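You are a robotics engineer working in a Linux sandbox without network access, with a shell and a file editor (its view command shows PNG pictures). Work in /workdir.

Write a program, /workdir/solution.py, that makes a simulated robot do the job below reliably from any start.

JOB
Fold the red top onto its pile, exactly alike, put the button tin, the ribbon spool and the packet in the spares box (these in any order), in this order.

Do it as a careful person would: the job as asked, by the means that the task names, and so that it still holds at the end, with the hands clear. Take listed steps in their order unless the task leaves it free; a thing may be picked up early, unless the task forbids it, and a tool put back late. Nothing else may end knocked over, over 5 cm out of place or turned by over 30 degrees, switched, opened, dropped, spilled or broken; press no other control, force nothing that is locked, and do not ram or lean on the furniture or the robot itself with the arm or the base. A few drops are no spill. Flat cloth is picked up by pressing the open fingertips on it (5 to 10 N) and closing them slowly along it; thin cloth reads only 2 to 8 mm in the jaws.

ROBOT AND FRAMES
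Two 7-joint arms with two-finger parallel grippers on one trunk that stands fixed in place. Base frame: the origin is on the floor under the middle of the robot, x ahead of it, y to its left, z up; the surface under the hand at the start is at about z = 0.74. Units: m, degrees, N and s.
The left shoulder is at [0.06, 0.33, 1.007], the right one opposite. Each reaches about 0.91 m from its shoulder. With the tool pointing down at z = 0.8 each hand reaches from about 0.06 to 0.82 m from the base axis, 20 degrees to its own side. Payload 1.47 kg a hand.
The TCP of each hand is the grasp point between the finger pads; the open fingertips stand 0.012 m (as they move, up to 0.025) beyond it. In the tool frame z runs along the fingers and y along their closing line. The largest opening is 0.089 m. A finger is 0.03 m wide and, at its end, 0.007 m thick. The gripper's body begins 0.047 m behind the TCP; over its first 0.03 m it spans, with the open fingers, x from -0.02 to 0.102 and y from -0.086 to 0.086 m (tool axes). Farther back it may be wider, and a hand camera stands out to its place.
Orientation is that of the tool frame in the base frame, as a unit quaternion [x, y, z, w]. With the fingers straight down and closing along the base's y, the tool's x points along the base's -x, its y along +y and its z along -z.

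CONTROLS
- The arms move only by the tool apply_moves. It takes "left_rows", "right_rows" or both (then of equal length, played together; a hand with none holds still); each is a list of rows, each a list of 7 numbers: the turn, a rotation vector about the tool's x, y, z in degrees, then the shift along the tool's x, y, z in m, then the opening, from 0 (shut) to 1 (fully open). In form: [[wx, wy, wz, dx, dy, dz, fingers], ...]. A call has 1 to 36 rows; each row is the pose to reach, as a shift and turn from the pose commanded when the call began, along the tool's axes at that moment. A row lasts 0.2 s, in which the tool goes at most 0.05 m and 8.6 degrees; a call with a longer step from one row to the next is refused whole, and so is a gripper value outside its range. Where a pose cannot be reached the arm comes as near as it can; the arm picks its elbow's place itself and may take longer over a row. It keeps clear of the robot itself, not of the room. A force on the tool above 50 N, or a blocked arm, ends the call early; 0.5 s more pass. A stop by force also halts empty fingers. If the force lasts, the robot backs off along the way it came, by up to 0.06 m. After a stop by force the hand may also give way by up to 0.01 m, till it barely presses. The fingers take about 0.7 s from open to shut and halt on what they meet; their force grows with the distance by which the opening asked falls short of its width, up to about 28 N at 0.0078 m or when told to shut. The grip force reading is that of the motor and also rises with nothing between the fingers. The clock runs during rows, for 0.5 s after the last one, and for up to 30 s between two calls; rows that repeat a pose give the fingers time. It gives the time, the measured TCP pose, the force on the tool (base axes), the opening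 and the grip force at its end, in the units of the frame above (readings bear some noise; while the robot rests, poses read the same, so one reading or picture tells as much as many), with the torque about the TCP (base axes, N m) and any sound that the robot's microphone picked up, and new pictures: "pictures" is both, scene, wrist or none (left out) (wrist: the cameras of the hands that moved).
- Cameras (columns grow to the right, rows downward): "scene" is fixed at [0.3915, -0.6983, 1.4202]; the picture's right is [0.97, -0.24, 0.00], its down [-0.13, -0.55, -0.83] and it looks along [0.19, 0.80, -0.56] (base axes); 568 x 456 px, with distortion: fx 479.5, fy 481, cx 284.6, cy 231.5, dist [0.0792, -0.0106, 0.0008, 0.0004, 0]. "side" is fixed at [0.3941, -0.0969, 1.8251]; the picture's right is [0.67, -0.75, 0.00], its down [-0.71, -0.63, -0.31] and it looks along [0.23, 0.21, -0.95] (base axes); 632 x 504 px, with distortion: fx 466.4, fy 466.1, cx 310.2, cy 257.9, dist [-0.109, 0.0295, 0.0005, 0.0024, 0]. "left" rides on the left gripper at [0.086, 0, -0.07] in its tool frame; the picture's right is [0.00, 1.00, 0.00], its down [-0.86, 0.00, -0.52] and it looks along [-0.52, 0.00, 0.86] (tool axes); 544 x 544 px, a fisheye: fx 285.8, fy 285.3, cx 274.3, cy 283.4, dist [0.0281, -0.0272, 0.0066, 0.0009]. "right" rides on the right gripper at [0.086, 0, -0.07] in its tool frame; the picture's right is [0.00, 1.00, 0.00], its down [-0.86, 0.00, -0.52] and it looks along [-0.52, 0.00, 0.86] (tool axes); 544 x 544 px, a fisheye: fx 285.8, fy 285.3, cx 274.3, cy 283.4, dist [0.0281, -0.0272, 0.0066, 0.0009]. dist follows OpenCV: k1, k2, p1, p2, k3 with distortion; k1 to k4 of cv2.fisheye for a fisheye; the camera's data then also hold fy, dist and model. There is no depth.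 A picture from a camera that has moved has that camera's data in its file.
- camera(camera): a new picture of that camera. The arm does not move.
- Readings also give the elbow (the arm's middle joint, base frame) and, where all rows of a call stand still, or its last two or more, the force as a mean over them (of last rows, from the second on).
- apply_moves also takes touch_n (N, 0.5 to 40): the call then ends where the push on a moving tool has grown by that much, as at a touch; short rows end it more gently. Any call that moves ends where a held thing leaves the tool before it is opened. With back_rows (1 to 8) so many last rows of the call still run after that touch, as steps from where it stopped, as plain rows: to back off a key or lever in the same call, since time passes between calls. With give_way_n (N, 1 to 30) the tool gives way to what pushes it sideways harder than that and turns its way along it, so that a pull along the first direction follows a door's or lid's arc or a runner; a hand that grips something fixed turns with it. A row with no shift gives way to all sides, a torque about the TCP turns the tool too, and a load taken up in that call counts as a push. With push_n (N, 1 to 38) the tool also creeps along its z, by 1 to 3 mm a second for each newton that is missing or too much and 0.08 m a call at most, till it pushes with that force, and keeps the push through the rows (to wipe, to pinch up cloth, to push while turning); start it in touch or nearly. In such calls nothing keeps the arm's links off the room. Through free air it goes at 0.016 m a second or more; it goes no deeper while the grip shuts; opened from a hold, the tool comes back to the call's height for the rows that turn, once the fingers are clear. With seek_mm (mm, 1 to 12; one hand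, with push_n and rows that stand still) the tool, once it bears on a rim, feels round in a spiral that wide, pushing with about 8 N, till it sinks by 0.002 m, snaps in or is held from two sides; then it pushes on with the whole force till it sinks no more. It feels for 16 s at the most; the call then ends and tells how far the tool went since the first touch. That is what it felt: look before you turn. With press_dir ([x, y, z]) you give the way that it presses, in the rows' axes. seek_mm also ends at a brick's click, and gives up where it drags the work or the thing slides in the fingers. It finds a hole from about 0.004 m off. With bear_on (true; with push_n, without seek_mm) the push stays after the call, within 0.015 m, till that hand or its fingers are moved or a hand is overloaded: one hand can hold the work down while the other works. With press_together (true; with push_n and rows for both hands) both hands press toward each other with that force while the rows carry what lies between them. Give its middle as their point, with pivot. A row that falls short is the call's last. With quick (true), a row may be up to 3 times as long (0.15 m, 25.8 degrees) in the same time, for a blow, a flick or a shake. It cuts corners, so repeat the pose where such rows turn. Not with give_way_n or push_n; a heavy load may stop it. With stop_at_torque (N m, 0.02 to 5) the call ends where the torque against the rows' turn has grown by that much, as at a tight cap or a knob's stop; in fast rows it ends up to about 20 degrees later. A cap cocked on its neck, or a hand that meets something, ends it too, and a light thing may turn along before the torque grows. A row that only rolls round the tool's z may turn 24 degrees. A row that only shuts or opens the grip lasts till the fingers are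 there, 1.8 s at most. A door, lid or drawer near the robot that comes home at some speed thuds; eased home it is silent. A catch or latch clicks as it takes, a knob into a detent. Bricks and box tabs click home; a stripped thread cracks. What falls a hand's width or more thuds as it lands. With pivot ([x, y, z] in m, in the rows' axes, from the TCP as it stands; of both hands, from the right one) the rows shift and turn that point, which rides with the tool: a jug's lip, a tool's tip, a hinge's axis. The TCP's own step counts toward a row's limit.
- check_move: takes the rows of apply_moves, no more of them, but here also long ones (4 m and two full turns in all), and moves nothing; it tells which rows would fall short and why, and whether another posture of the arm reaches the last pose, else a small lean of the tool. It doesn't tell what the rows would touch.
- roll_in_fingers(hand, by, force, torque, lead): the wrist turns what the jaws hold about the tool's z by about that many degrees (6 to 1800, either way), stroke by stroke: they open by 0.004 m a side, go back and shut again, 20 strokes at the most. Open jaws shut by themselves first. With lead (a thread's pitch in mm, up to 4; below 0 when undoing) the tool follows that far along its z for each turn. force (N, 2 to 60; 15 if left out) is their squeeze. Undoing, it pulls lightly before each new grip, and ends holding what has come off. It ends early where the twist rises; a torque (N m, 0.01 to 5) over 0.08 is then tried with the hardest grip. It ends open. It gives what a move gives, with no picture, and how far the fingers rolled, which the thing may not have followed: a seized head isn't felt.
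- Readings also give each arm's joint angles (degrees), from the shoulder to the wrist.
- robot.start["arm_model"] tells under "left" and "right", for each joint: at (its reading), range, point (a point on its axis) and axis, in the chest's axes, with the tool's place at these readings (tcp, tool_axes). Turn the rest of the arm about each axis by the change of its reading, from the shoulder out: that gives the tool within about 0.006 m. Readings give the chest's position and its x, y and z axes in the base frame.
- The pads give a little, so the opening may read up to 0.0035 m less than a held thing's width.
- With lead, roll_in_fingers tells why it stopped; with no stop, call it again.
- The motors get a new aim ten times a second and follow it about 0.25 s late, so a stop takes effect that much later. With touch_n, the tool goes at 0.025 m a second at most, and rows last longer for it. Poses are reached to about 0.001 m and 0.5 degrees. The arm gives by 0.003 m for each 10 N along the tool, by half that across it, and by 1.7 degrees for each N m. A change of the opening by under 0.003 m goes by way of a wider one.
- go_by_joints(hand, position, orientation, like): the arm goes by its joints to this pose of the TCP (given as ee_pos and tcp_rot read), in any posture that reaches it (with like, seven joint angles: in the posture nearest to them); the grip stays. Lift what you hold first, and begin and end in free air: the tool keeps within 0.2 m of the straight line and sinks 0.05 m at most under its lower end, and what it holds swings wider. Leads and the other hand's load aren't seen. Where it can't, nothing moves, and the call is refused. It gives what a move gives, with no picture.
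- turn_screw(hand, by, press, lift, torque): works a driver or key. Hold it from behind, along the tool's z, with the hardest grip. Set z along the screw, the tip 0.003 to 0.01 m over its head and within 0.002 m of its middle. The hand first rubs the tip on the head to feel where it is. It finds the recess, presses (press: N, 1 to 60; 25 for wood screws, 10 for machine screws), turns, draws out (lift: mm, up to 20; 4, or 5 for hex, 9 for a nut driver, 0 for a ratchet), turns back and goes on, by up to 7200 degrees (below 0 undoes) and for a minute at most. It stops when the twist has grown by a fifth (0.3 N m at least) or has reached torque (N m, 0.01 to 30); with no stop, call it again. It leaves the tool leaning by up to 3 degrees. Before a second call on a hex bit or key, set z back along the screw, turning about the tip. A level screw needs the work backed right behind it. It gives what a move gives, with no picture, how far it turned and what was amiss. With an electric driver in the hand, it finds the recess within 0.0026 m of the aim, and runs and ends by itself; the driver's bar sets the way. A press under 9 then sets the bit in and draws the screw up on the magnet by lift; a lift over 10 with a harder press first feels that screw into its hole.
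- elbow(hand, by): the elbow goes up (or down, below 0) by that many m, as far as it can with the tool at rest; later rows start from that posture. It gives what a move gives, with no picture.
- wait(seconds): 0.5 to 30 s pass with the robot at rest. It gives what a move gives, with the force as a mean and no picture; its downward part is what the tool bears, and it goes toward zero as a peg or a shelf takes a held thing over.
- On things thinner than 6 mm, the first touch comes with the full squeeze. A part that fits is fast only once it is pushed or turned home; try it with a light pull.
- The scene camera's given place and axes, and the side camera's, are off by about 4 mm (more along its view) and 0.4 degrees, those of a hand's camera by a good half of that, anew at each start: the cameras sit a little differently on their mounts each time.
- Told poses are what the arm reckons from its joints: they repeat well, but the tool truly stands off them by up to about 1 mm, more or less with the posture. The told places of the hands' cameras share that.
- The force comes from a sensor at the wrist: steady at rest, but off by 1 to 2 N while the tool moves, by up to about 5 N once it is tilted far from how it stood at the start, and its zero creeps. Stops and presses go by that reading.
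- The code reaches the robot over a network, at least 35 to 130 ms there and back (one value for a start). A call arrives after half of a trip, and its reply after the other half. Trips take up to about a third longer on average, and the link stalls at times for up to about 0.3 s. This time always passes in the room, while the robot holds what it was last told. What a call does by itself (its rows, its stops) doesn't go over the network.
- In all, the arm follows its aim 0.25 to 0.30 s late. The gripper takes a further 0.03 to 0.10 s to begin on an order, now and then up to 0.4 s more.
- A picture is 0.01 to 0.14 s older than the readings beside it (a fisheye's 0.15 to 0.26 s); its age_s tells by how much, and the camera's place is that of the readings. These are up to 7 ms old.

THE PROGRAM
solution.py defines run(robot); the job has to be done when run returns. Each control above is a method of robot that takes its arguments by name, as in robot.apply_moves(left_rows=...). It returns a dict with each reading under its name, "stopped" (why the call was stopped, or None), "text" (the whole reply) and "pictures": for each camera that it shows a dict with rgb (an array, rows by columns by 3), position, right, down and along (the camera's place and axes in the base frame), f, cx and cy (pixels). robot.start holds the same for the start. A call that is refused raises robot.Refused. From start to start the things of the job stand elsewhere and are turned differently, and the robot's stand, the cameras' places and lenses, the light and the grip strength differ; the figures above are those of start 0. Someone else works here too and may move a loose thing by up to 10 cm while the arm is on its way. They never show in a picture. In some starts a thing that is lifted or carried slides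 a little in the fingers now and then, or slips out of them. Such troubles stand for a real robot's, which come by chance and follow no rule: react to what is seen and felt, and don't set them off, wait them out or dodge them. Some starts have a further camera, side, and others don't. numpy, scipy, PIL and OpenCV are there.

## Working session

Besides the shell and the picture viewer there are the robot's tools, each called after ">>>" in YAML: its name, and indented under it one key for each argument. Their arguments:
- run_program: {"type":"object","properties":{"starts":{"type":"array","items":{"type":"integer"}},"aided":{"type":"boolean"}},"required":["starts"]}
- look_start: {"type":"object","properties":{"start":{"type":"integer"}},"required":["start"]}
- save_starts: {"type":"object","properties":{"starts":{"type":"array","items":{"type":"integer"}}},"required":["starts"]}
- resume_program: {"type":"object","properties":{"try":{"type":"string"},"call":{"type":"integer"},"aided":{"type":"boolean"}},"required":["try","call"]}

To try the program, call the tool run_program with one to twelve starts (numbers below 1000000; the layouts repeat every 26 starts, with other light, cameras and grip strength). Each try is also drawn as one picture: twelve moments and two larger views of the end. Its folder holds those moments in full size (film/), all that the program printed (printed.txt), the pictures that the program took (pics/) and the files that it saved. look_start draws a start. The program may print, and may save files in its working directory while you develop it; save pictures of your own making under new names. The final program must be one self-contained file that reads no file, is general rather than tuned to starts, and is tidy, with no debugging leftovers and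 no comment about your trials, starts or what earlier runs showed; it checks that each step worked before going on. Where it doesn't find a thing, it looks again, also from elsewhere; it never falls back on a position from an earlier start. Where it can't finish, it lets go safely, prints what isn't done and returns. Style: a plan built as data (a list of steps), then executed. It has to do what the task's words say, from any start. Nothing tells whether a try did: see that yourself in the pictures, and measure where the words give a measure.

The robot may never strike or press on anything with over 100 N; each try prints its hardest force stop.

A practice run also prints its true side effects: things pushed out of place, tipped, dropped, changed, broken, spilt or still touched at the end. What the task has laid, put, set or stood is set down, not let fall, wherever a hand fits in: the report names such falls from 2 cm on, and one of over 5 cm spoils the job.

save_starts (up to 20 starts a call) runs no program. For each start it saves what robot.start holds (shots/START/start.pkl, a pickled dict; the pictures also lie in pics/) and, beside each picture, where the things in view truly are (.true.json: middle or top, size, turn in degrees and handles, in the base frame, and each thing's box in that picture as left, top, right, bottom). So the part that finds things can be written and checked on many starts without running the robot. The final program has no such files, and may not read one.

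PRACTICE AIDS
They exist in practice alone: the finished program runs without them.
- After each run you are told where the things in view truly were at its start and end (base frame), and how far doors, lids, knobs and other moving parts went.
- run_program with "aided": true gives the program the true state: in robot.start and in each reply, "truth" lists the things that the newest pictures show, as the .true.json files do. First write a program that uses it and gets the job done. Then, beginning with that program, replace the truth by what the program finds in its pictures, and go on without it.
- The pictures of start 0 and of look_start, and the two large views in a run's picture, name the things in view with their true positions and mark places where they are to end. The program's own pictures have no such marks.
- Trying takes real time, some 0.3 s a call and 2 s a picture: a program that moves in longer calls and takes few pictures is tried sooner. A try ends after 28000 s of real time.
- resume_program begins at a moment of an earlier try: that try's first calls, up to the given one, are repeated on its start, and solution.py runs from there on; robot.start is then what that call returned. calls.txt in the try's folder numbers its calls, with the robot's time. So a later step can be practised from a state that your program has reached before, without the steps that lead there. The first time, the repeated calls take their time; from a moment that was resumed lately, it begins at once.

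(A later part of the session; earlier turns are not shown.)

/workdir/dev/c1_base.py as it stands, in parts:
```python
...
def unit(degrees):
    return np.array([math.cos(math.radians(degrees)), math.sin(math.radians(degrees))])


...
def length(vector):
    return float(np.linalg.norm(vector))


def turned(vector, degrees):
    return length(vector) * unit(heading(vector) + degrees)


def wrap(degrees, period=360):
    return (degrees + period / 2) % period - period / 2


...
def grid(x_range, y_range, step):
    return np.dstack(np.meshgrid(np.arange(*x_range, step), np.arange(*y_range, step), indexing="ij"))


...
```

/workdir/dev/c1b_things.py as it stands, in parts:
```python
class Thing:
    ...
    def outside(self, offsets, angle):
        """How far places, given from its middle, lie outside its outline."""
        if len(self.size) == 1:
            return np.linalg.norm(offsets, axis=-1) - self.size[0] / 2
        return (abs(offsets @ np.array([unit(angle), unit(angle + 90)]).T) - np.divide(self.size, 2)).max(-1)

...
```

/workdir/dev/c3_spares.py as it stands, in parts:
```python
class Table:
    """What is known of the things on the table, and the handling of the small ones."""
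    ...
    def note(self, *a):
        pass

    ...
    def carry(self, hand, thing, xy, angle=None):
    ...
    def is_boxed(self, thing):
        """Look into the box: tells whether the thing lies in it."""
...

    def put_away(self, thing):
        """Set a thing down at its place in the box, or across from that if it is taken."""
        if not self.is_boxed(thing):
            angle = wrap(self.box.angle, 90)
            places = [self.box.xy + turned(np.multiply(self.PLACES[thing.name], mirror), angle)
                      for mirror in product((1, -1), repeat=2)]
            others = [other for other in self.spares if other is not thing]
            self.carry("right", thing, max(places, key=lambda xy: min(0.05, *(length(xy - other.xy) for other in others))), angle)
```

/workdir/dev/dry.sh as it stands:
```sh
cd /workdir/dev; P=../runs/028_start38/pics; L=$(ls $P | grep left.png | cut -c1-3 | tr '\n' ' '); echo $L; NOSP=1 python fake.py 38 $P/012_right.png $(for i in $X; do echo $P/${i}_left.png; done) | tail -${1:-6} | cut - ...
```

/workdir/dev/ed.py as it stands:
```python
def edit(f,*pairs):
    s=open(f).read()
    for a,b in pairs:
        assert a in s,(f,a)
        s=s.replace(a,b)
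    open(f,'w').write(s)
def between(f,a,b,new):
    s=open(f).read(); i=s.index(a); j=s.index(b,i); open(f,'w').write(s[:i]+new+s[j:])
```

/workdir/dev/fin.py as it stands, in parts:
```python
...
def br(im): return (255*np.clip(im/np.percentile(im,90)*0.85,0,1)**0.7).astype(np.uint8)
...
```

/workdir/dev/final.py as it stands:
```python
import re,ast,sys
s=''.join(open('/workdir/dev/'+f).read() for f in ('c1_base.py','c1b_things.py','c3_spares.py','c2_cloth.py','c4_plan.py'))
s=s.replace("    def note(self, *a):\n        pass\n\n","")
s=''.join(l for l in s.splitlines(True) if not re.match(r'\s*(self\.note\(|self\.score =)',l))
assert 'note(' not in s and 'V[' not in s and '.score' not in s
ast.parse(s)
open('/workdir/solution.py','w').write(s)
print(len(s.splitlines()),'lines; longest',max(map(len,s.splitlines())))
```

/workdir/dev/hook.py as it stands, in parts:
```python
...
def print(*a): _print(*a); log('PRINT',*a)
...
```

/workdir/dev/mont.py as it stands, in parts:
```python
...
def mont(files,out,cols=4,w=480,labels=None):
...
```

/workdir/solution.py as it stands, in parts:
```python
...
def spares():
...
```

>>> run_program:
  starts: [275,271,228,242,232,230,210,212,214,215,218,221]

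```text
start 275: the program ran to its end; ended at 565 s after 268 calls; force stops 0; side effects: none; picture: runs/047_start275/film.png
truly, at the start (base frame, m): red top middle [0.424, -0.046, 0.772], its own corners (two of the hem, then the upper outer ends) [[0.436, -0.124, 0.741], [0.421, -0.053, 0.741], [0.518, 0.012, 0.741], [0.353, -0.107, 0.741]], the middle of its top edge [0.439, 0.039, 0.745], 21% lying open; button tin middle [0.762, -0.271, 0.755], turned 85.0 degrees; spares box top [0.66, -0.44, 0.753], turned -90.0 degrees; ribbon spool middle [0.731, -0.153, 0.752], turned 163.0 degrees; packet middle [0.612, -0.211, 0.759], turned 99.0 degrees; folded red top middle [0.407, -0.38, 0.801], turned -96.0 degrees; folded red top middle [0.413, -0.379, 0.78], turned -95.0 degrees; folded red top middle [0.407, -0.387, 0.759], turned -97.0 degrees
truly, at the end (base frame, m): red top middle [0.397, -0.38, 0.823], its own corners (two of the hem, then the upper outer ends) [[0.497, -0.372, 0.82], [0.492, -0.422, 0.818], [0.398, -0.373, 0.832], [0.421, -0.431, 0.822]], the middle of its top edge [0.504, -0.381, 0.817], 26% lying open; button tin middle [0.629, -0.419, 0.763], turned 80.0 degrees; spares box top [0.66, -0.44, 0.753], turned -90.0 degrees; ribbon spool middle [0.691, -0.45, 0.765], turned 148.0 degrees; packet middle [0.614, -0.21, 0.759], turned 102.0 degrees; folded red top middle [0.407, -0.38, 0.801], turned -96.0 degrees; folded red top middle [0.413, -0.379, 0.78], turned -95.0 degrees; folded red top middle [0.407, -0.387, 0.759], turned -97.0 degrees; order board middle [0.407, -0.379, 0.744], turned -96.0 degrees; spares box middle [0.66, -0.44, 0.766], turned -90.0 degrees; spares board middle [0.66, -0.36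, 0.744], turned -90.0 degrees
put the packet in the spares box: the place for the packet wasn't free
put the packet in the spares box: the place for the packet wasn't free
put the packet in the spares box: the place for the packet wasn't free
put the packet in the spares box: the place for the packet wasn't free
Not done: put the packet in the spares box

start 271: the program ran to its end; ended at 398 s after 198 calls; force stops 0; side effects: none; picture: runs/047_start271/film.png
truly, at the start (base frame, m): red top middle [0.49, 0.163, 0.772], its own corners (two of the hem, then the upper outer ends) [[0.486, 0.084, 0.741], [0.486, 0.157, 0.741], [0.594, 0.201, 0.741], [0.407, 0.117, 0.741]], the middle of its top edge [0.522, 0.244, 0.745], 20% lying open; button tin middle [0.698, -0.075, 0.757], turned -163.0 degrees; spares box top [0.74, -0.319, 0.753], turned -85.0 degrees; ribbon spool middle [0.752, -0.17, 0.761], turned 153.0 degrees; packet middle [0.625, -0.097, 0.757], turned 168.0 degrees
truly, at the end (base frame, m): red top middle [0.462, -0.306, 0.824], its own corners (two of the hem, then the upper outer ends) [[0.559, -0.276, 0.813], [0.568, -0.369, 0.815], [0.459, -0.286, 0.83], [0.479, -0.337, 0.818]], the middle of its top edge [0.576, -0.304, 0.813], 27% lying open; button tin middle [0.706, -0.304, 0.763], turned -176.0 degrees; spares box top [0.74, -0.319, 0.753], turned -85.0 degrees; ribbon spool middle [0.777, -0.294, 0.765], turned 146.0 degrees; packet middle [0.74, -0.349, 0.763], turned -174.0 degrees; folded red top middle [0.468, -0.305, 0.801], turned -89.0 degrees; folded red top middle [0.476, -0.298, 0.78], turned -88.0 degrees; folded red top middle [0.468, -0.306, 0.759], turned -90.0 degrees; order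 board middle [0.467, -0.304, 0.744], turned -89.0 degrees; spares box middle [0.74, -0.319, 0.766], turned -85.0 degrees
All done.

start 228: the program ran to its end; ended at 452 s after 217 calls; force stops 0; side effects: none; picture: runs/047_start228/film.png
truly, at the start (base frame, m): red top middle [0.452, 0.167, 0.772], its own corners (two of the hem, then the upper outer ends) [[0.452, 0.087, 0.741], [0.448, 0.16, 0.741], [0.553, 0.21, 0.741], [0.372, 0.116, 0.741]], the middle of its top edge [0.479, 0.249, 0.745], 20% lying open; button tin middle [0.702, -0.037, 0.758], turned -130.0 degrees; spares box top [0.632, -0.281, 0.753], turned -93.0 degrees; ribbon spool middle [0.649, -0.165, 0.761], turned -120.0 degrees; packet middle [0.576, -0.018, 0.756], turned 119.0 degrees; folded red top middle [0.361, -0.304, 0.801], turned -90.0 degrees; folded red top middle [0.369, -0.298, 0.78], turned -89.0 degrees; folded red top middle [0.361, -0.307, 0.759], turned -92.0 degrees; order board middle [0.361, -0.303, 0.744], turned -90.0 degrees; spares board middle [0.636, -0.201, 0.744], turned -93.0 degrees; spares box middle [0.632, -0.281, 0.766], turned -93.0 degrees
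truly, at the end (base frame, m): red top middle [0.354, -0.307, 0.824], its own corners (two of the hem, then the upper outer ends) [[0.471, -0.293, 0.816], [0.461, -0.338, 0.827], [0.358, -0.285, 0.825], [0.381, -0.308, 0.817]], the middle of its top edge [0.462, -0.315, 0.823], 26% lying open; button tin middle [0.602, -0.253, 0.763], turned 140.0 degrees; spares box top [0.634, -0.279, 0.753], turned -94.0 degrees; ribbon spool middle [0.673, -0.258, 0.765], turned 150.0 degrees; packet middle [0.634, -0.306, 0.763], turned 177.0 degrees; folded red top middle [0.361, -0.304, 0.801], turned -90.0 degrees; folded red top middle [0.369, -0.298, 0.78], turned -89.0 degrees; folded red top middle [0.361, -0.307, 0.759], turned -92.0 degrees; order board middle [0.361, -0.303, 0.744], turned -90.0 degrees; spares box middle [0.634, -0.279, 0.766], turned -94.0 degrees; spares board middle [0.639, -0.199, 0.744], turned -94.0 degrees
make room for folding: the fingers didn't get the button tin
All done.

start 242: the program ran to its end; ended at 441 s after 213 calls; force stops 0; side effects: none; picture: runs/047_start242/film.png
truly, at the start (base frame, m): red top middle [0.408, 0.176, 0.772], its own corners (two of the hem, then the upper outer ends) [[0.421, 0.098, 0.741], [0.405, 0.169, 0.741], [0.501, 0.235, 0.741], [0.338, 0.113, 0.741]], the middle of its top edge [0.422, 0.262, 0.745], 20% lying open; button tin middle [0.746, -0.072, 0.75], turned 136.0 degrees; spares box top [0.61, -0.24, 0.753], turned -90.0 degrees; ribbon spool middle [0.602, 0.017, 0.757], turned -97.0 degrees; packet middle [0.739, 0.139, 0.75], turned -41.0 degrees; folded red top middle [0.36, -0.203, 0.801], turned -89.0 degrees; folded red top middle [0.368, -0.197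, 0.78], turned -88.0 degrees
truly, at the end (base frame, m): red top middle [0.346, -0.206, 0.824], its own corners (two of the hem, then the upper outer ends) [[0.424, -0.179, 0.821], [0.449, -0.249, 0.822], [0.352, -0.191, 0.827], [0.394, -0.248, 0.827]], the middle of its top edge [0.459, -0.201, 0.813], 27% lying open; button tin middle [0.574, -0.216, 0.763], turned 116.0 degrees; spares box top [0.61, -0.24, 0.753], turned -90.0 degrees; ribbon spool middle [0.645, -0.216, 0.765], turned -119.0 degrees; packet middle [0.608, -0.267, 0.763], turned 0.0 degrees; folded red top middle [0.36, -0.203, 0.801], turned -89.0 degrees; folded red top middle [0.368, -0.197, 0.78], turned -88.0 degrees; folded red top middle [0.36, -0.205, 0.759], turned -91.0 degrees; order board middle [0.36, -0.202, 0.744], turned -89.0 degrees; spares box middle [0.61, -0.24, 0.766], turned -90.0 degrees; spares board middle [0.61, -0.16, 0.744], turned -90.0 degrees
All done.

start 232: the program ran to its end; ended at 393 s after 199 calls; force stops 0; side effects: none; picture: runs/047_start232/film.png
truly, at the start (base frame, m): red top middle [0.377, 0.241, 0.772], its own corners (two of the hem, then the upper outer ends) [[0.348, 0.167, 0.741], [0.371, 0.236, 0.741], [0.487, 0.244, 0.741], [0.284, 0.223, 0.741]], the middle of its top edge [0.432, 0.307, 0.745], 20% lying open; button tin middle [0.742, -0.161, 0.75], turned 94.0 degrees; spares box top [0.61, -0.24, 0.753], turned -90.0 degrees; ribbon spool middle [0.632, -0.018, 0.761], turned 4.0 degrees; packet middle [0.526, -0.009, 0.759], turned 35.0 degrees
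truly, at the end (base frame, m): red top middle [0.341, -0.229, 0.824], its own corners (two of the hem, then the upper outer ends) [[0.443, -0.192, 0.814], [0.431, -0.273, 0.818], [0.347, -0.213, 0.823], [0.379, -0.282, 0.827]], the middle of its top edge [0.456, -0.236, 0.813], 27% lying open; button tin middle [0.576, -0.218, 0.763], turned 81.0 degrees; spares box top [0.61, -0.24, 0.753], turned -90.0 degrees; ribbon spool middle [0.645, -0.218, 0.765], turned -4.0 degrees; packet middle [0.611, -0.268, 0.763], turned 0.0 degrees; folded red top middle [0.357, -0.23, 0.801], turned -93.0 degrees; folded red top middle [0.363, -0.226, 0.78], turned -91.0 degrees; folded red top middle [0.357, -0.234, 0.759], turned -94.0 degrees; order board middle [0.357, -0.229, 0.744], turned -93.0 degrees; spares box middle [0.61, -0.24, 0.766], turned -90.0 degrees; spares board middle [0.61, -0.16, 0.744], turned -90.0 degrees
All done.

start 230: the program ran to its end; ended at 421 s after 206 calls; force stops 0; side effects: none; picture: runs/047_start230/film.png
truly, at the start (base frame, m): red top middle [0.387, 0.24, 0.772], its own corners (two of the hem, then the upper outer ends) [[0.373, 0.162, 0.741], [0.381, 0.234, 0.741], [0.494, 0.266, 0.741], [0.299, 0.204, 0.741]], the middle of its top edge [0.428, 0.316, 0.745], 20% lying open; button tin middle [0.592, 0.121, 0.75], turned 98.0 degrees; spares box top [0.609, -0.254, 0.753], turned -90.0 degrees; ribbon spool middle [0.739, -0.068, 0.752], turned 170.0 degrees; packet middle [0.5, -0.038, 0.755], turned -174.0 degrees; folded red top middle [0.353, -0.245, 0.801], turned -92.0 degrees; folded red top middle [0.359, -0.241, 0.78], turned -91.0 degrees; folded red top middle [0.353, -0.249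, 0.759], turned -93.0 degrees; order board middle [0.353, -0.244, 0.744], turned -92.0 degrees
truly, at the end (base frame, m): red top middle [0.344, -0.245, 0.824], its own corners (two of the hem, then the upper outer ends) [[0.443, -0.183, 0.814], [0.439, -0.275, 0.815], [0.345, -0.228, 0.821], [0.365, -0.267, 0.821]], the middle of its top edge [0.452, -0.248, 0.813], 27% lying open; button tin middle [0.575, -0.228, 0.763], turned 86.0 degrees; spares box top [0.61, -0.254, 0.753], turned -90.0 degrees; ribbon spool middle [0.643, -0.23, 0.765], turned 150.0 degrees; packet middle [0.609, -0.279, 0.763], turned 180.0 degrees; folded red top middle [0.353, -0.245, 0.801], turned -92.0 degrees; folded red top middle [0.359, -0.241, 0.78], turned -91.0 degrees; folded red top middle [0.353, -0.249, 0.759], turned -93.0 degrees; order board middle [0.353, -0.244, 0.744], turned -92.0 degrees; spares box middle [0.61, -0.254, 0.766], turned -90.0 degrees; spares board middle [0.61, -0.174, 0.744], turned -90.0 degrees
All done.

start 210: the program ran to its end; ended at 402 s after 211 calls; force stops 0; side effects: none; picture: runs/047_start210/film.png
truly, at the start (base frame, m): red top middle [0.399, 0.162, 0.772], its own corners (two of the hem, then the upper outer ends) [[0.384, 0.084, 0.741], [0.393, 0.156, 0.741], [0.506, 0.186, 0.741], [0.311, 0.128, 0.741]], the middle of its top edge [0.441, 0.238, 0.745], 20% lying open; button tin middle [0.512, -0.096, 0.756], turned 56.0 degrees; spares box top [0.61, -0.34, 0.753], turned -90.0 degrees; ribbon spool middle [0.675, -0.186, 0.761], turned -38.0 degrees; packet middle [0.596, -0.166, 0.759], turned -106.0 degrees; folded red top middle [0.353, -0.352, 0.801], turned -92.0 degrees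; folded red top middle [0.359, -0.347, 0.78], turned -90.0 degrees; folded red top middle [0.353, -0.356, 0.759], turned -93.0 degrees; order board middle [0.353, -0.351, 0.744], turned -92.0 degrees
truly, at the end (base frame, m): red top middle [0.34, -0.355, 0.824], its own corners (two of the hem, then the upper outer ends) [[0.439, -0.329, 0.824], [0.468, -0.395, 0.817], [0.343, -0.322, 0.83], [0.363, -0.403, 0.824]], the middle of its top edge [0.447, -0.363, 0.82], 26% lying open; button tin middle [0.58, -0.311, 0.763], turned 28.0 degrees; spares box top [0.61, -0.338, 0.753], turned -90.0 degrees; ribbon spool middle [0.648, -0.312, 0.765], turned -51.0 degrees; packet middle [0.612, -0.362, 0.763], turned -180.0 degrees; folded red top middle [0.353, -0.352, 0.801], turned -92.0 degrees; folded red top middle [0.359, -0.347, 0.78], turned -90.0 degrees; folded red top middle [0.353, -0.356, 0.759], turned -93.0 degrees; order board middle [0.353, -0.351, 0.744], turned -92.0 degrees; spares box middle [0.61, -0.338, 0.766], turned -90.0 degrees; spares board middle [0.61, -0.26, 0.744], turned -90.0 degrees
put the button tin in the spares box: a finger came down on something beside the button tin
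All done.

start 212: the program ran to its end; ended at 379 s after 189 calls; force stops 0; side effects: none; picture: runs/047_start212/film.png
truly, at the start (base frame, m): red top middle [0.48, -0.005, 0.772], its own corners (two of the hem, then the upper outer ends) [[0.484, -0.084, 0.741], [0.476, -0.012, 0.741], [0.578, 0.044, 0.741], [0.403, -0.06, 0.741]], the middle of its top edge [0.502, 0.079, 0.745], 21% lying open; button tin middle [0.6, -0.132, 0.75], turned -13.0 degrees; spares box top [0.655, -0.413, 0.753], turned 175.0 degrees; ribbon spool middle [0.701, -0.123, 0.752], turned -156.0 degrees; packet middle [0.667, -0.253, 0.759], turned 128.0 degrees; folded red top middle [0.365, -0.411, 0.801], turned -88.0 degrees; folded red top middle [0.373, -0.404, 0.78], turned -87.0 degrees; folded red top middle [0.367, -0.412, 0.759], turned -90.0 degrees; order board middle [0.365, -0.41, 0.744], turned -88.0 degrees
truly, at the end (base frame, m): red top middle [0.352, -0.413, 0.823], its own corners (two of the hem, then the upper outer ends) [[0.452, -0.381, 0.819], [0.464, -0.471, 0.817], [0.36, -0.377, 0.825], [0.375, -0.44, 0.82]], the middle of its top edge [0.46, -0.421, 0.814], 27% lying open; button tin middle [0.626, -0.385, 0.763], turned -29.0 degrees; spares box top [0.655, -0.413, 0.753], turned 175.0 degrees; ribbon spool middle [0.693, -0.394, 0.765], turned -178.0 degrees; packet middle [0.656, -0.439, 0.763], turned 173.0 degrees; folded red top middle [0.365, -0.411, 0.801], turned -88.0 degrees; folded red top middle [0.373, -0.404, 0.78], turned -87.0 degrees; folded red top middle [0.367, -0.412, 0.759], turned -90.0 degrees; order board middle [0.365, -0.41, 0.744], turned -88.0 degrees; spares board middle [0.61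, -0.36, 0.744], turned -90.0 degrees; spares box middle [0.655, -0.413, 0.766], turned 175.0 degrees
All done.

start 214: the program ran to its end; ended at 404 s after 204 calls; force stops 0; side effects: none; picture: runs/047_start214/film.png
truly, at the start (base frame, m): red top middle [0.425, 0.044, 0.772], its own corners (two of the hem, then the upper outer ends) [[0.419, -0.035, 0.741], [0.421, 0.038, 0.741], [0.529, 0.08, 0.741], [0.342, 0.0, 0.741]], the middle of its top edge [0.458, 0.124, 0.745], 21% lying open; button tin middle [0.618, -0.281, 0.759], turned 31.0 degrees; spares box top [0.661, -0.4, 0.753], turned 88.0 degrees; ribbon spool middle [0.723, -0.142, 0.752], turned 128.0 degrees; packet middle [0.76, -0.267, 0.75], turned 53.0 degrees; folded red top middle [0.356, -0.426, 0.801], turned -89.0 degrees; folded red top middle [0.364, -0.419, 0.78], turned -88.0 degrees; spares board middle [0.61, -0.36, 0.744], turned -90.0 degrees; folded red top middle [0.356, -0.428, 0.759], turned -90.0 degrees; order board middle [0.355, -0.425, 0.744], turned -89.0 degrees; spares box middle [0.661, -0.4, 0.766], turned 88.0 degrees
truly, at the end (base frame, m): red top middle [0.353, -0.435, 0.824], its own corners (two of the hem, then the upper outer ends) [[0.46, -0.409, 0.813], [0.448, -0.482, 0.83], [0.366, -0.42, 0.831], [0.384, -0.428, 0.822]], the middle of its top edge [0.462, -0.423, 0.818], 27% lying open; button tin middle [0.624, -0.375, 0.763], turned -35.0 degrees; spares box top [0.661, -0.4, 0.753], turned 88.0 degrees; ribbon spool middle [0.694, -0.379, 0.765], turned 111.0 degrees; packet middle [0.656, -0.428, 0.763], turned -3.0 degrees; folded red top middle [0.356, -0.426, 0.801], turned -89.0 degrees; folded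 red top middle [0.364, -0.419, 0.78], turned -88.0 degrees; folded red top middle [0.356, -0.428, 0.759], turned -90.0 degrees; order board middle [0.355, -0.425, 0.744], turned -89.0 degrees; spares board middle [0.61, -0.36, 0.744], turned -90.0 degrees; spares box middle [0.661, -0.4, 0.766], turned 88.0 degrees
fold the top in half: the fingers caught too little cloth
All done.

start 215: the program ran to its end; ended at 455 s after 229 calls; force stops 0; side effects: none; picture: runs/047_start215/film.png
truly, at the start (base frame, m): red top middle [0.421, 0.094, 0.772], its own corners (two of the hem, then the upper outer ends) [[0.414, 0.015, 0.741], [0.417, 0.088, 0.741], [0.526, 0.128, 0.741], [0.337, 0.052, 0.741]], the middle of its top edge [0.456, 0.174, 0.745], 20% lying open; button tin middle [0.76, -0.208, 0.75], turned 102.0 degrees; spares box top [0.618, -0.347, 0.753], turned -89.0 degrees; ribbon spool middle [0.594, -0.159, 0.761], turned 117.0 degrees; packet middle [0.764, 0.033, 0.75], turned -21.0 degrees; folded red top middle [0.356, -0.349, 0.801], turned -95.0 degrees; folded red top middle [0.362, -0.347, 0.78], turned -94.0 degrees; folded red top middle [0.356, -0.355, 0.759], turned -96.0 degrees; order board middle [0.356, -0.348, 0.744], turned -95.0 degrees; spares box middle [0.618, -0.347, 0.766], turned -89.0 degrees
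truly, at the end (base frame, m): red top middle [0.344, -0.352, 0.823], its own corners (two of the hem, then the upper outer ends) [[0.431, -0.327, 0.813], [0.439, -0.388, 0.823], [0.381, -0.323, 0.825], [0.379, -0.395, 0.821]], the middle of its top edge [0.457, -0.372, 0.813], 28% lying open; button tin middle [0.584, -0.322, 0.763], turned 92.0 degrees; spares box top [0.618, -0.347, 0.753], turned -89.0 degrees; ribbon spool middle [0.654, -0.323, 0.765], turned 46.0 degrees; packet middle [0.617, -0.374, 0.763], turned 0.0 degrees; folded red top middle [0.356, -0.349, 0.801], turned -95.0 degrees; folded red top middle [0.362, -0.347, 0.78], turned -94.0 degrees; folded red top middle [0.356, -0.355, 0.759], turned -96.0 degrees; order board middle [0.356, -0.348, 0.744], turned -95.0 degrees; spares box middle [0.618, -0.347, 0.766], turned -89.0 degrees; spares board middle [0.617, -0.267, 0.744], turned -89.0 degrees
pat it flat: stopped in row 2 (right hand): the held thing left the tool; the commanded pose is now the measured one
put the ribbon spool in the spares box: stopped in row 8 (right hand): the held thing left the tool; the commanded pose is now the measured one
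put the ribbon spool in the spares box: the fingers didn't get the ribbon spool
All done.

start 218: the program ran to its end; ended at 386 s after 191 calls; force stops 0; side effects: none; picture: runs/047_start218/film.png
truly, at the start (base frame, m): red top middle [0.393, 0.054, 0.772], its own corners (two of the hem, then the upper outer ends) [[0.41, -0.023, 0.741], [0.391, 0.047, 0.741], [0.483, 0.119, 0.741], [0.326, -0.012, 0.741]], the middle of its top edge [0.402, 0.141, 0.745], 21% lying open; button tin middle [0.755, -0.261, 0.75], turned 8.0 degrees; spares box top [0.604, -0.26, 0.753], turned 179.0 degrees; ribbon spool middle [0.753, -0.165, 0.752], turned -160.0 degrees; packet middle [0.58, -0.105, 0.759], turned -120.0 degrees; folded red top middle [0.357, -0.333, 0.801], turned -95.0 degrees; folded red top middle [0.363, -0.331, 0.78], turned -94.0 degrees; folded red top middle [0.356, -0.339, 0.759], turned -97.0 degrees; order board middle [0.357, -0.332, 0.744], turned -95.0 degrees
truly, at the end (base frame, m): red top middle [0.34, -0.329, 0.823], its own corners (two of the hem, then the upper outer ends) [[0.437, -0.302, 0.82], [0.454, -0.357, 0.817], [0.335, -0.321, 0.82], [0.371, -0.363, 0.822]], the middle of its top edge [0.446, -0.339, 0.824], 26% lying open; button tin middle [0.573, -0.234, 0.763], turned 3.0 degrees; spares box top [0.604, -0.26, 0.753], turned 179.0 degrees; ribbon spool middle [0.641, -0.235, 0.765], turned -173.0 degrees; packet middle [0.603, -0.286, 0.763], turned 180.0 degrees; folded red top middle [0.357, -0.333, 0.801], turned -95.0 degrees; folded red top middle [0.363, -0.331, 0.78], turned -94.0 degrees; folded red top middle [0.356, -0.339, 0.759], turned -97.0 degrees; order board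 middle [0.357, -0.332, 0.744], turned -95.0 degrees; spares box middle [0.604, -0.26, 0.766], turned 179.0 degrees; spares board middle [0.613, -0.255, 0.744], turned -89.0 degrees
All done.

start 221: the program ran to its end; ended at 392 s after 193 calls; force stops 0; side effects: none; picture: runs/047_start221/film.png
truly, at the start (base frame, m): red top middle [0.489, 0.168, 0.772], its own corners (two of the hem, then the upper outer ends) [[0.481, 0.089, 0.741], [0.485, 0.161, 0.741], [0.595, 0.199, 0.741], [0.404, 0.126, 0.741]], the middle of its top edge [0.526, 0.246, 0.745], 20% lying open; button tin middle [0.629, -0.088, 0.759], turned -74.0 degrees; spares box top [0.611, -0.303, 0.753], turned -90.0 degrees; ribbon spool middle [0.756, -0.143, 0.752], turned -111.0 degrees; packet middle [0.698, 0.013, 0.75], turned -134.0 degrees; folded red top middle [0.349, -0.29, 0.801], turned -87.0 degrees
truly, at the end (base frame, m): red top middle [0.33, -0.289, 0.823], its own corners (two of the hem, then the upper outer ends) [[0.427, -0.243, 0.818], [0.46, -0.309, 0.824], [0.314, -0.262, 0.829], [0.346, -0.321, 0.825]], the middle of its top edge [0.438, -0.282, 0.822], 27% lying open; button tin middle [0.583, -0.271, 0.763], turned -128.0 degrees; spares box top [0.612, -0.299, 0.753], turned -90.0 degrees; ribbon spool middle [0.648, -0.27, 0.765], turned -126.0 degrees; packet middle [0.614, -0.322, 0.763], turned -180.0 degrees; folded red top middle [0.349, -0.29, 0.801], turned -87.0 degrees; folded red top middle [0.357, -0.282, 0.78], turned -85.0 degrees; folded red top middle [0.352, -0.29, 0.759], turned -88.0 degrees; order board middle [0.349, -0.289, 0.744], turned -87.0 degrees; spares box middle [0.612, -0.299, 0.766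], turned -90.0 degrees; spares board middle [0.612, -0.223, 0.744], turned -90.0 degrees
All done.
```

```bash
cd /workdir/dev; cp ../solution.py old/solution_047.py; mkdir -p old/v47; cp c1_base.py c1b_things.py c2_cloth.py c3_spares.py c4_plan.py old/v47/; W=450 python show.py 047 E; python t_on.py 047 | sed 's/first.*| sq\(.*\)| sq/| sq/'; python - <<'EOF'
import glob,cv2
from mont import mont
from fin import br
F=sorted(glob.glob('/workdir/runs/047_start275/pics/*_right.png'))
print([f[-13:-10] for f in F])
F=F[11:23]
mont([br(cv2.imread(f)) for f in F],'b.png',4,450,[f.split('/')[-1] for f in F])
EOF
```

```text
210 | sq0.91 ext [-111  114  -96   93] sl-0.1 print [2 0] 2.5 554
212 | sq0.94 ext [-111  108  -99   95] sl-1.9 print [9 0] -2.7 580
214 | sq0.88 ext [-105  113 -111   89] sl-2.4 print [11  5] 1.0 609
215 | sq0.91 ext [-114  109 -101   91] sl-1.3 print [12 -6] 0.3 608
218 | sq0.91 ext [-121  110  -94  108] sl3.6 print [4 2] -0.0 566
221 | sq0.92 ext [-124  108  -96  107] sl4.0 print [-3  9] 7.5 583
228 | sq0.93 ext [-107  117  -96   92] sl-1.3 print [10  1] -1.2 569
230 | sq0.93 ext [-108  111  -90   98] sl2.3 print [13  6] 2.1 574
232 | sq0.93 ext [-125  108  -94   94] sl0.9 print [7 3] -7.0 627
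242 | sq0.91 ext [-121  107  -92   95] sl1.9 print [8 8] 2.8 568
271 | sq0.92 ext [-108  119 -102   93] sl-1.9 print [23  8] 3.6 585
275 | sq0.91 ext [-107  112  -98   95] sl0.4 print [12 18] 8.5 563
['000', '005', '007', '010', '014', '015', '139', '141', '154', '156', '169', '172', '174', '177', '188', '191', '194', '205', '207', '211', '227', '229', '232', '234', '237', '253', '256', '258', '260', '263', '280', '282', '284', '286', '289', '305', '308', '310']
```

View /workdir/dev/a.png

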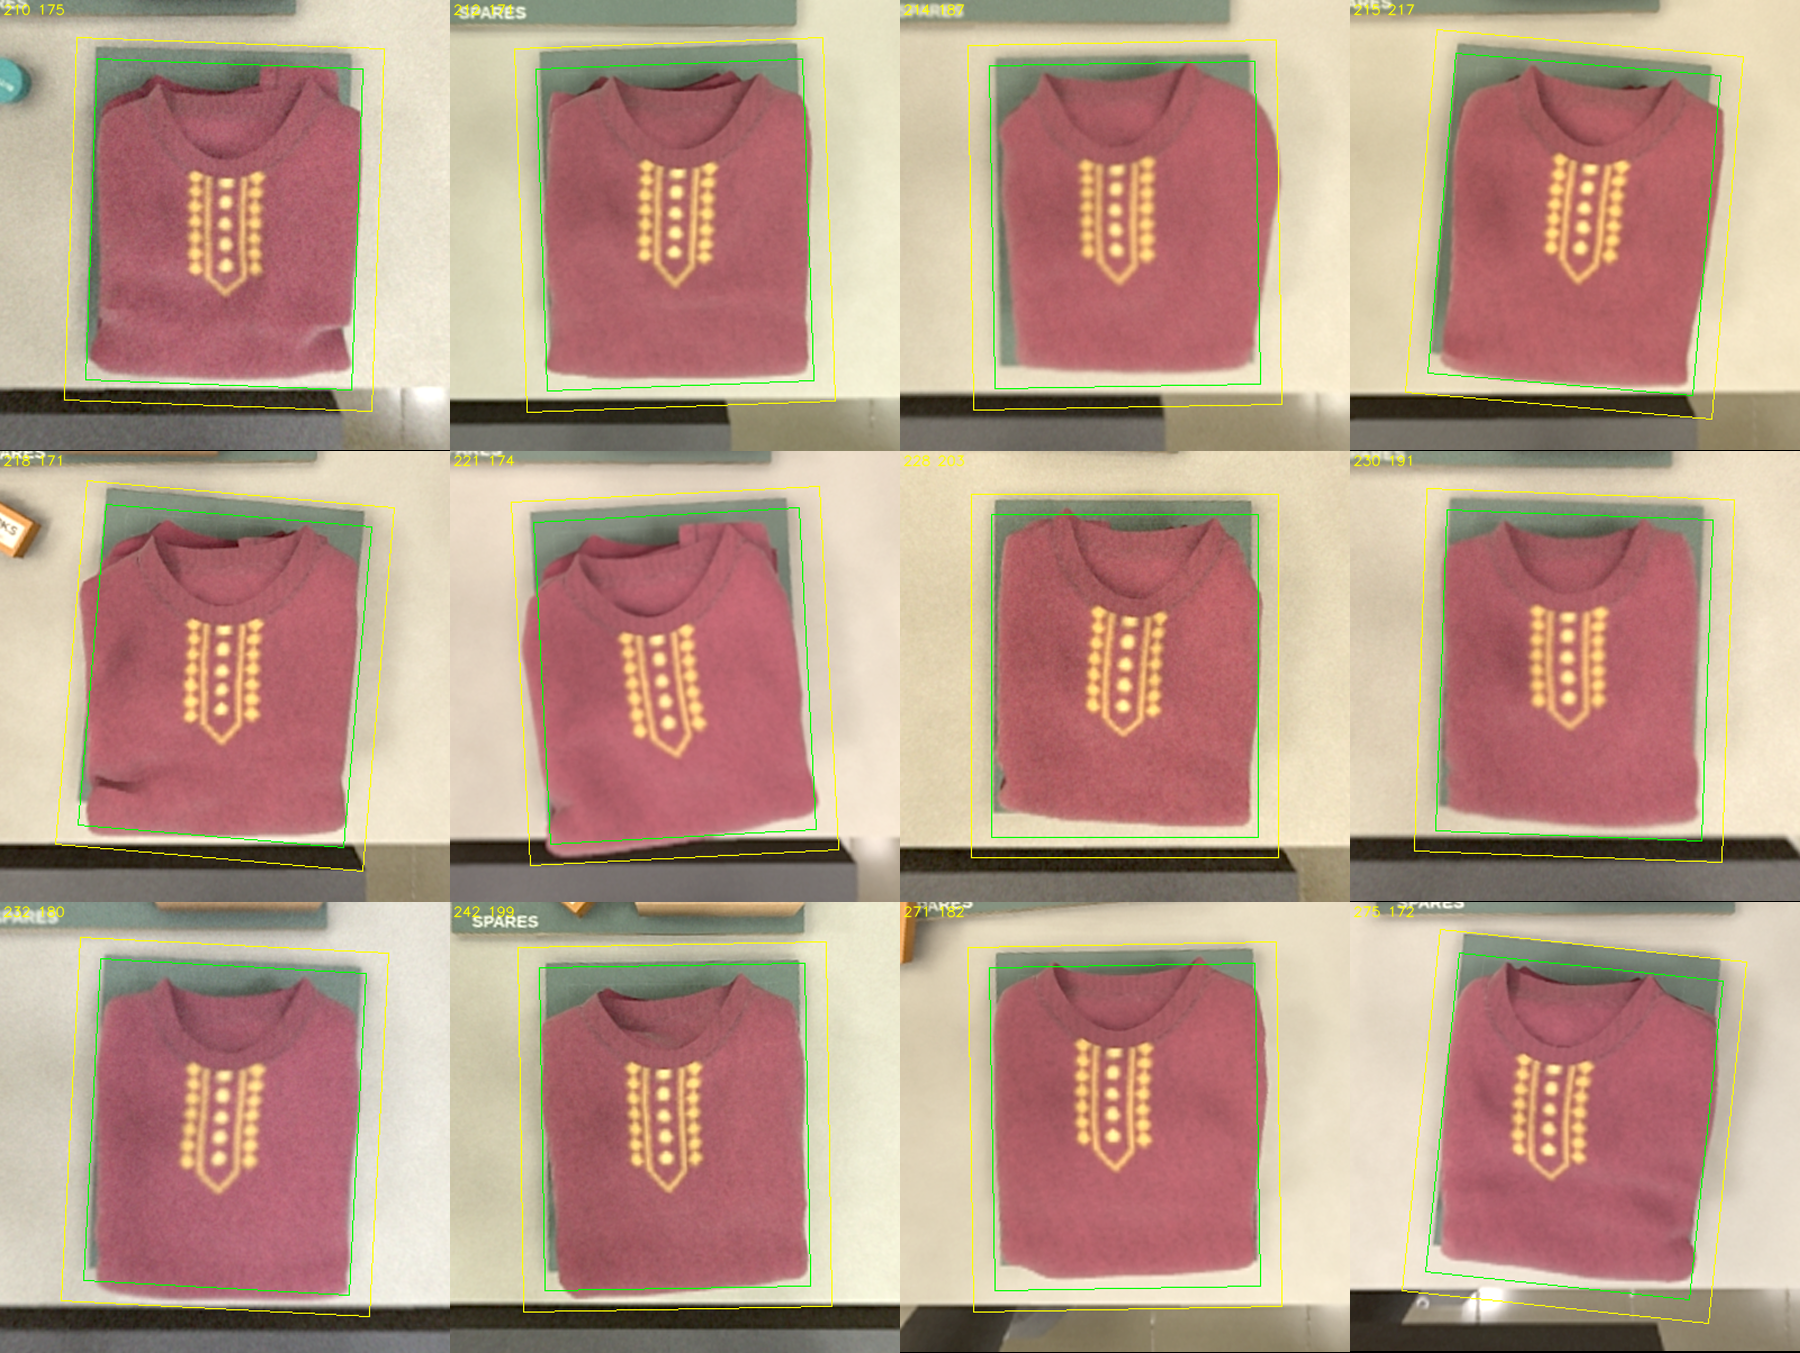

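View /workdir/dev/b.png

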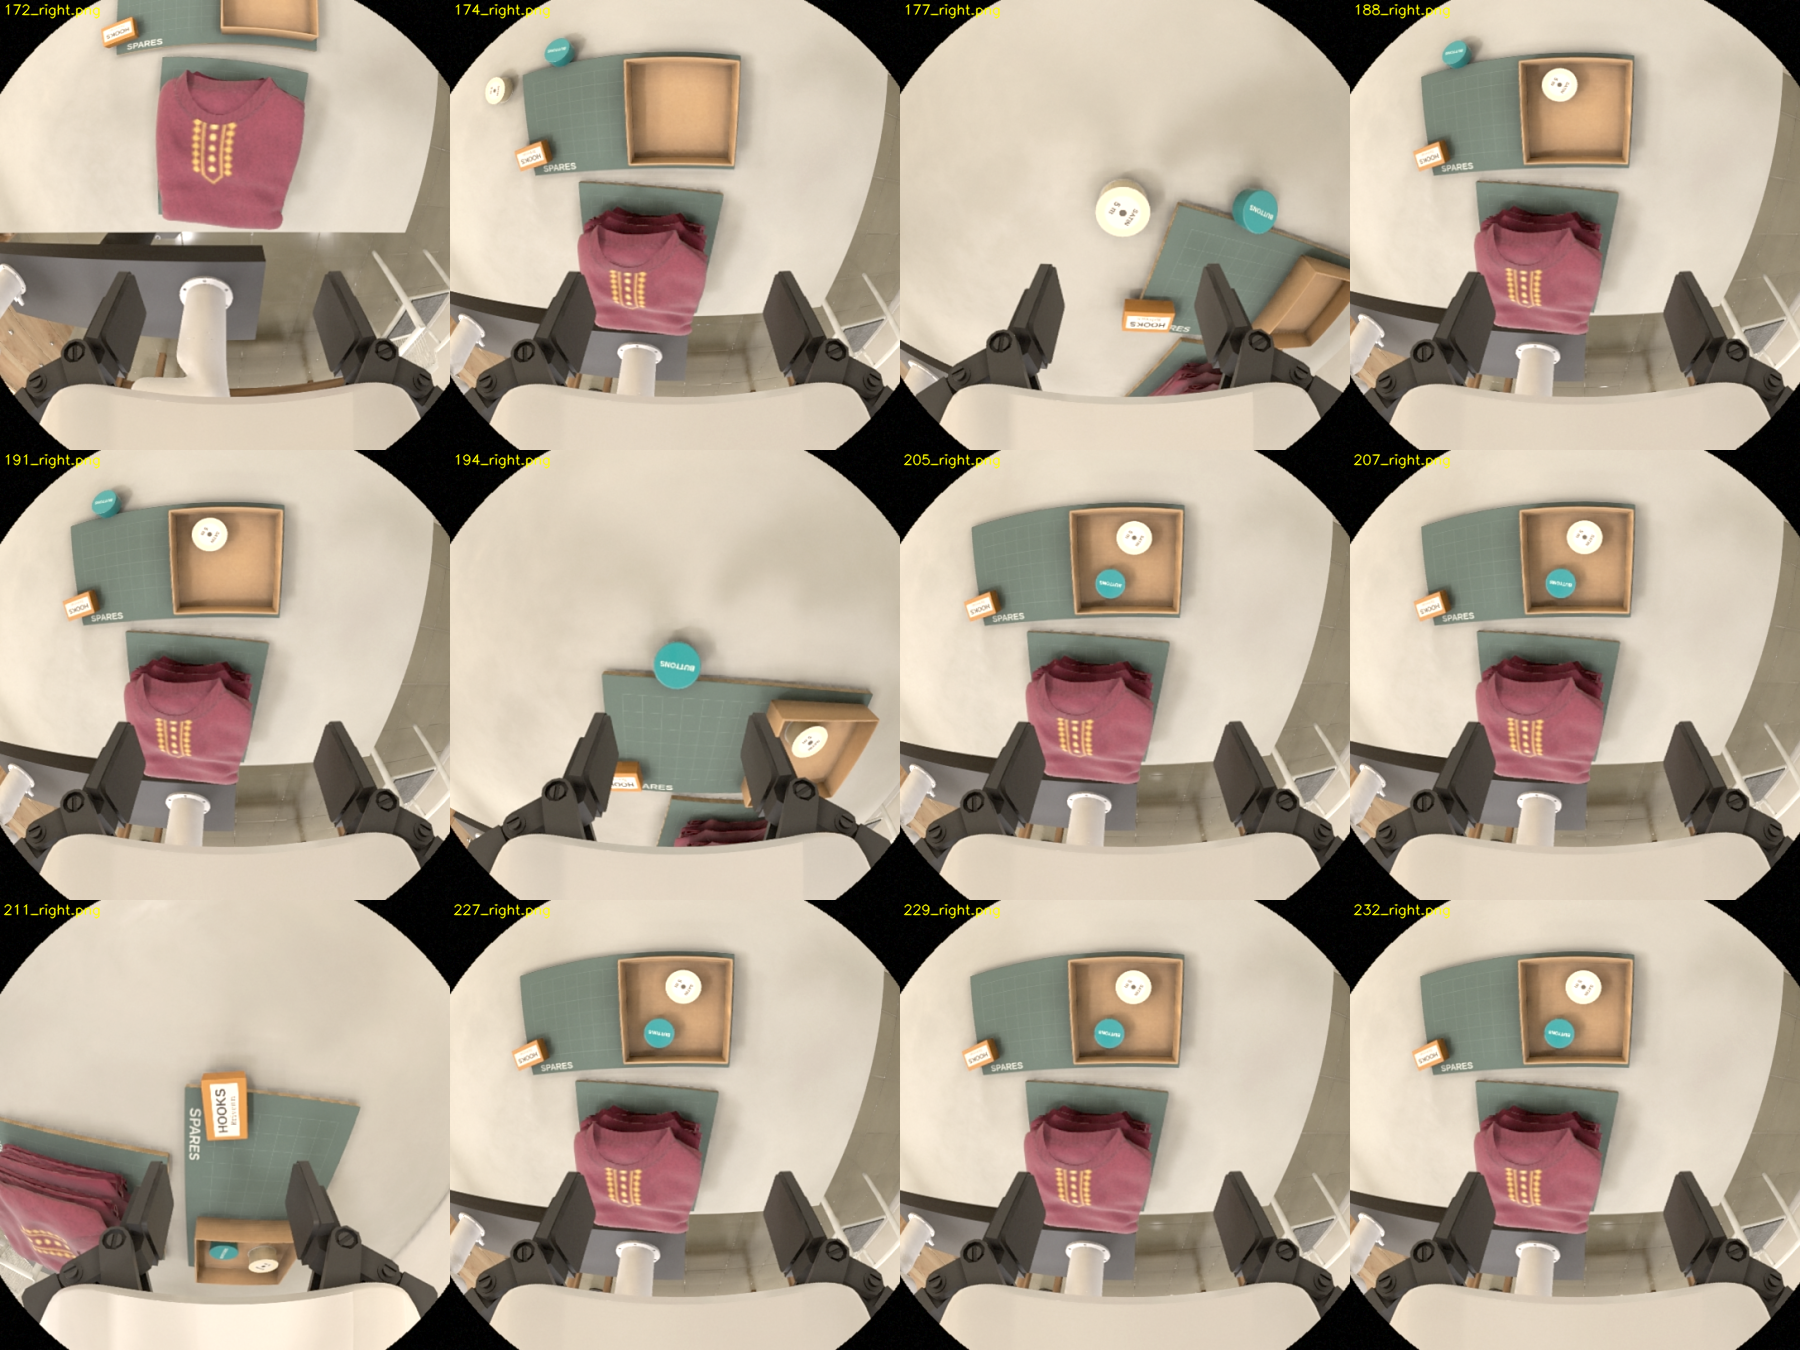

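```bash
cd /workdir/dev; cat > t_e.py <<'EOF'
from ed import *
s=open('c3_spares.py').read(); i=s.index('    def put_away(self, thing):')
open('c3_spares.py','w').write(s[:i]+'''    def place_in_box(self, thing):
        """A thing's own place and turn in the box, or the nearest that leave room for it and for the fingers."""
        square = wrap(self.box.angle, 90)
        shifts = grid((-0.08, 0.08), (-0.08, 0.08), 0.002).reshape(-1, 2)
        places = self.box.xy + turned(self.PLACES[thing.name], square) + shifts
        fingers = (abs(shifts) - (0.015, thing.size[-1] / 2 + 0.01)).max(1)
        outline = shifts[abs(np.minimum(thing.outside(shifts, 0), fingers) + 0.001) <= 0.0011]

        def costs(angle):
            points = places[:, None] + outline @ [unit(angle), unit(angle + 90)]
            gaps = [other.outside(points - other.xy, other.angle) for other in self.spares if other is not thing]
            room = np.min([*gaps, -self.box.outside(points - self.box.xy, square) - 0.007], axis=(0, 2))
            return np.linalg.norm(shifts, axis=1) + abs(angle - square) / 2000 - 40 * np.minimum(room, 0.005)

        angle = min(square + np.arange(-90, 90, 15), key=lambda angle: costs(angle).min())
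        self.note("place", thing.name, shifts[costs(angle).argmin()], angle - square, costs(angle).min())
        return places[costs(angle).argmin()], angle

    def put_away(self, thing):
        if not self.is_boxed(thing):
            self.carry("right", thing, *self.place_in_box(thing))
''')
EOF
python t_e.py; cat > t_pl.py <<'EOF'
import time
G={}; exec(''.join(open(f).read() for f in ('c1_base.py','c1b_things.py','c3_spares.py')),G); globals().update(G)
T=Table(None); T.box.xy=np.array([0.66,-0.44]); T.box.angle=87
out=[]
Table.note=lambda s,*a: out.append(a)
sp,ti,pk=T.spares
sp.xy,ti.xy,pk.xy=np.array([0.73,-0.15]),np.array([0.76,-0.27]),np.array([0.61,-0.21])
for t in T.spares:
    t0=time.process_time(); t.xy,t.angle=T.place_in_box(t); print(out[-1],time.process_time()-t0)
T.box.angle=0
for a,b in [((0.031,-0.01),(-0.031,0.021)),((0.033,-0.033),(-0.034,0.024)),((0,0),(-0.034,0.03)),((0.033,0.023),(-0.034,-0.02)),((0.033,0.023),(0,-0.03)),((-0.03,-0.03),(-0.034,0.024)),((0.033,0.023),(-0.015,0)),((0.033,0.018),(-0.032,0.017)),((0.0,-0.02),(-0.034,0.024))]:
    sp.xy,ti.xy=T.box.xy+a,T.box.xy+b; xy,an=T.place_in_box(pk); o=out[-1]
    print(a,b,np.round(xy-T.box.xy,3),an,'room %.4f'%(-(o[4]-length(o[2])-abs(o[3])/2000)/40))
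EOF
python t_pl.py
```

```text
('place', 'ribbon spool', array([6.9388939e-17, 6.9388939e-17]), np.float64(0.0), np.float64(-0.1999999999999999)) 1.5743942260000001
('place', 'button tin', array([6.9388939e-17, 6.9388939e-17]), np.float64(0.0), np.float64(-0.1999999999999999)) 1.504934907
('place', 'packet', array([6.9388939e-17, 6.9388939e-17]), np.float64(0.0), np.float64(-0.1999999999999999)) 1.0309158470000002
(0.031, -0.01) (-0.031, 0.021) [-0.022 -0.031] 0.0 room 0.0050
(0.033, -0.033) (-0.034, 0.024) [-0.02  -0.027] 0.0 room 0.0050
(0, 0) (-0.034, 0.03) [-0.034 -0.037] 0.0 room 0.0000
(0.033, 0.023) (-0.034, -0.02) [ 0.018 -0.031] 0.0 room 0.0050
(0.033, 0.023) (0, -0.03) [-0.024  0.019] 0.0 room 0.0050
(-0.03, -0.03) (-0.034, 0.024) [ 0.024 -0.027] 0.0 room 0.0050
(0.033, 0.023) (-0.015, 0) [ 0.032 -0.031] 0.0 room 0.0050
(0.033, 0.018) (-0.032, 0.017) [ 0.    -0.029] 0.0 room 0.0050
(0.0, -0.02) (-0.034, 0.024) [0.032 0.027] 0.0 room 0.0050
```

```bash
cd /workdir/dev; cat > t_e.py <<'EOF'
from ed import *
s=open('c3_spares.py').read(); i=s.index('    def place_in_box(self, thing):')
open('c3_spares.py','w').write(s[:i]+'''    def place_in_box(self, thing, angle):
        """A thing's own place in the box, or the nearest one that leaves room for it and for the fingers."""
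        shifts = grid((-0.08, 0.08), (-0.08, 0.08), 0.002).reshape(-1, 2)
        places = self.box.xy + turned(self.PLACES[thing.name], angle) + shifts
        fingers = (abs(shifts) - (0.015, thing.size[-1] / 2 + 0.01)).max(1)
        outline = shifts[abs(np.minimum(thing.outside(shifts, 0), fingers)) < 0.0011]
        points = places[:, None] + outline @ [unit(angle), unit(angle + 90)]
        gaps = [other.outside(points - other.xy, other.angle) for other in self.spares if other is not thing]
        room = np.min([*gaps, -self.box.outside(points - self.box.xy, angle) - 0.007], axis=(0, 2))
        return places[np.argmin(np.linalg.norm(shifts, axis=1) - 40 * np.minimum(room, 0.005))]

    def put_away(self, thing):
        if not self.is_boxed(thing):
            angle = wrap(self.box.angle, 90)
            self.carry("right", thing, self.place_in_box(thing, angle), angle)
''')
EOF
python t_e.py; cat > t_pl.py <<'EOF'
G={}; exec(''.join(open(f).read() for f in ('c1_base.py','c1b_things.py','c3_spares.py')),G); globals().update(G)
T=Table(None); T.box.xy=np.array([0.66,-0.44]); T.box.angle=0
sp,ti,pk=T.spares
sp.xy,ti.xy,pk.xy=np.array([0.73,-0.15]),np.array([0.76,-0.27]),np.array([0.61,-0.21])
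for t in T.spares:
    t.xy=T.place_in_box(t,0); print(t.name,t.xy-T.box.xy)
for a,b in [((0.031,-0.01),(-0.031,0.021)),((0.033,-0.033),(-0.034,0.024)),((0,0),(-0.034,0.03)),((0.033,0.023),(-0.034,-0.02)),((0.033,0.023),(0,-0.03)),((-0.03,-0.03),(-0.034,0.024)),((0.033,0.023),(-0.015,0)),((0.033,0.018),(-0.032,0.017)),((0.0,-0.02),(-0.034,0.024))]:
    sp.xy,ti.xy=T.box.xy+a,T.box.xy+b; print(a,b,np.round(T.place_in_box(pk,0)-T.box.xy,3))
EOF
python t_pl.py; python final.py;  X="014 037 057 069 078 081 081 091 091 091 100 111 112 124" sh dry.sh 3; cp ../solution.py old/solution_048.py; cat ../solution.py | sed -n 1,30p | head -5; grep -n "trial\|start [0-9]\|note(" ../solution.py; python -m pyflakes ../solution.py 2>&1 | head
```

```text
ribbon spool [0.033 0.023]
button tin [-0.034  0.024]
packet [ 1.11022302e-16 -2.70000000e-02]
(0.031, -0.01) (-0.031, 0.021) [-0.024 -0.031]
(0.033, -0.033) (-0.034, 0.024) [-0.022 -0.029]
(0, 0) (-0.034, 0.03) [-0.036 -0.037]
(0.033, 0.023) (-0.034, -0.02) [ 0.018 -0.031]
(0.033, 0.023) (0, -0.03) [-0.026  0.021]
(-0.03, -0.03) (-0.034, 0.024) [ 0.026 -0.027]
(0.033, 0.023) (-0.015, 0) [ 0.032 -0.031]
(0.033, 0.018) (-0.032, 0.017) [ 0.    -0.031]
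(0.0, -0.02) (-0.034, 0.024) [0.03  0.031]
1082 lines; longest 129
000 007 014 037 057 069 078 081 091 100 111 112 113 124
All done.
"""Fold the red top onto its pile, then put the three spares into the spares box."""
import math
from collections import namedtuple
from contextlib import suppress
from itertools import chain, product
python3.13: No module named pyflakes
```

```bash
cd /workdir/dev; cat > e31.py <<'EOF'

_place = Table.place_in_box
def place_in_box(self, thing, angle):
    cases = [((0.031,-0.01),(-0.034,0.024)), ((0.0,-0.022),(-0.034,0.026)), ((0.033,0.023),(-0.015,-0.022))]
    k = 0 if self.box.xy[1] < -0.42 else 1 if self.box.xy[0] > 0.7 else 2
    i = self.spares.index(thing)
    return _place(self, thing, angle) if i == 2 else self.box.xy + turned(cases[k][i], angle)
Table.place_in_box = place_in_box
_plan = plan
def plan(arms):
    s = _plan(arms)
    return s[:1] + s[-3:]
EOF
cat old/solution_048.py e31.py > ../solution.py
```

```text
(no output)
```

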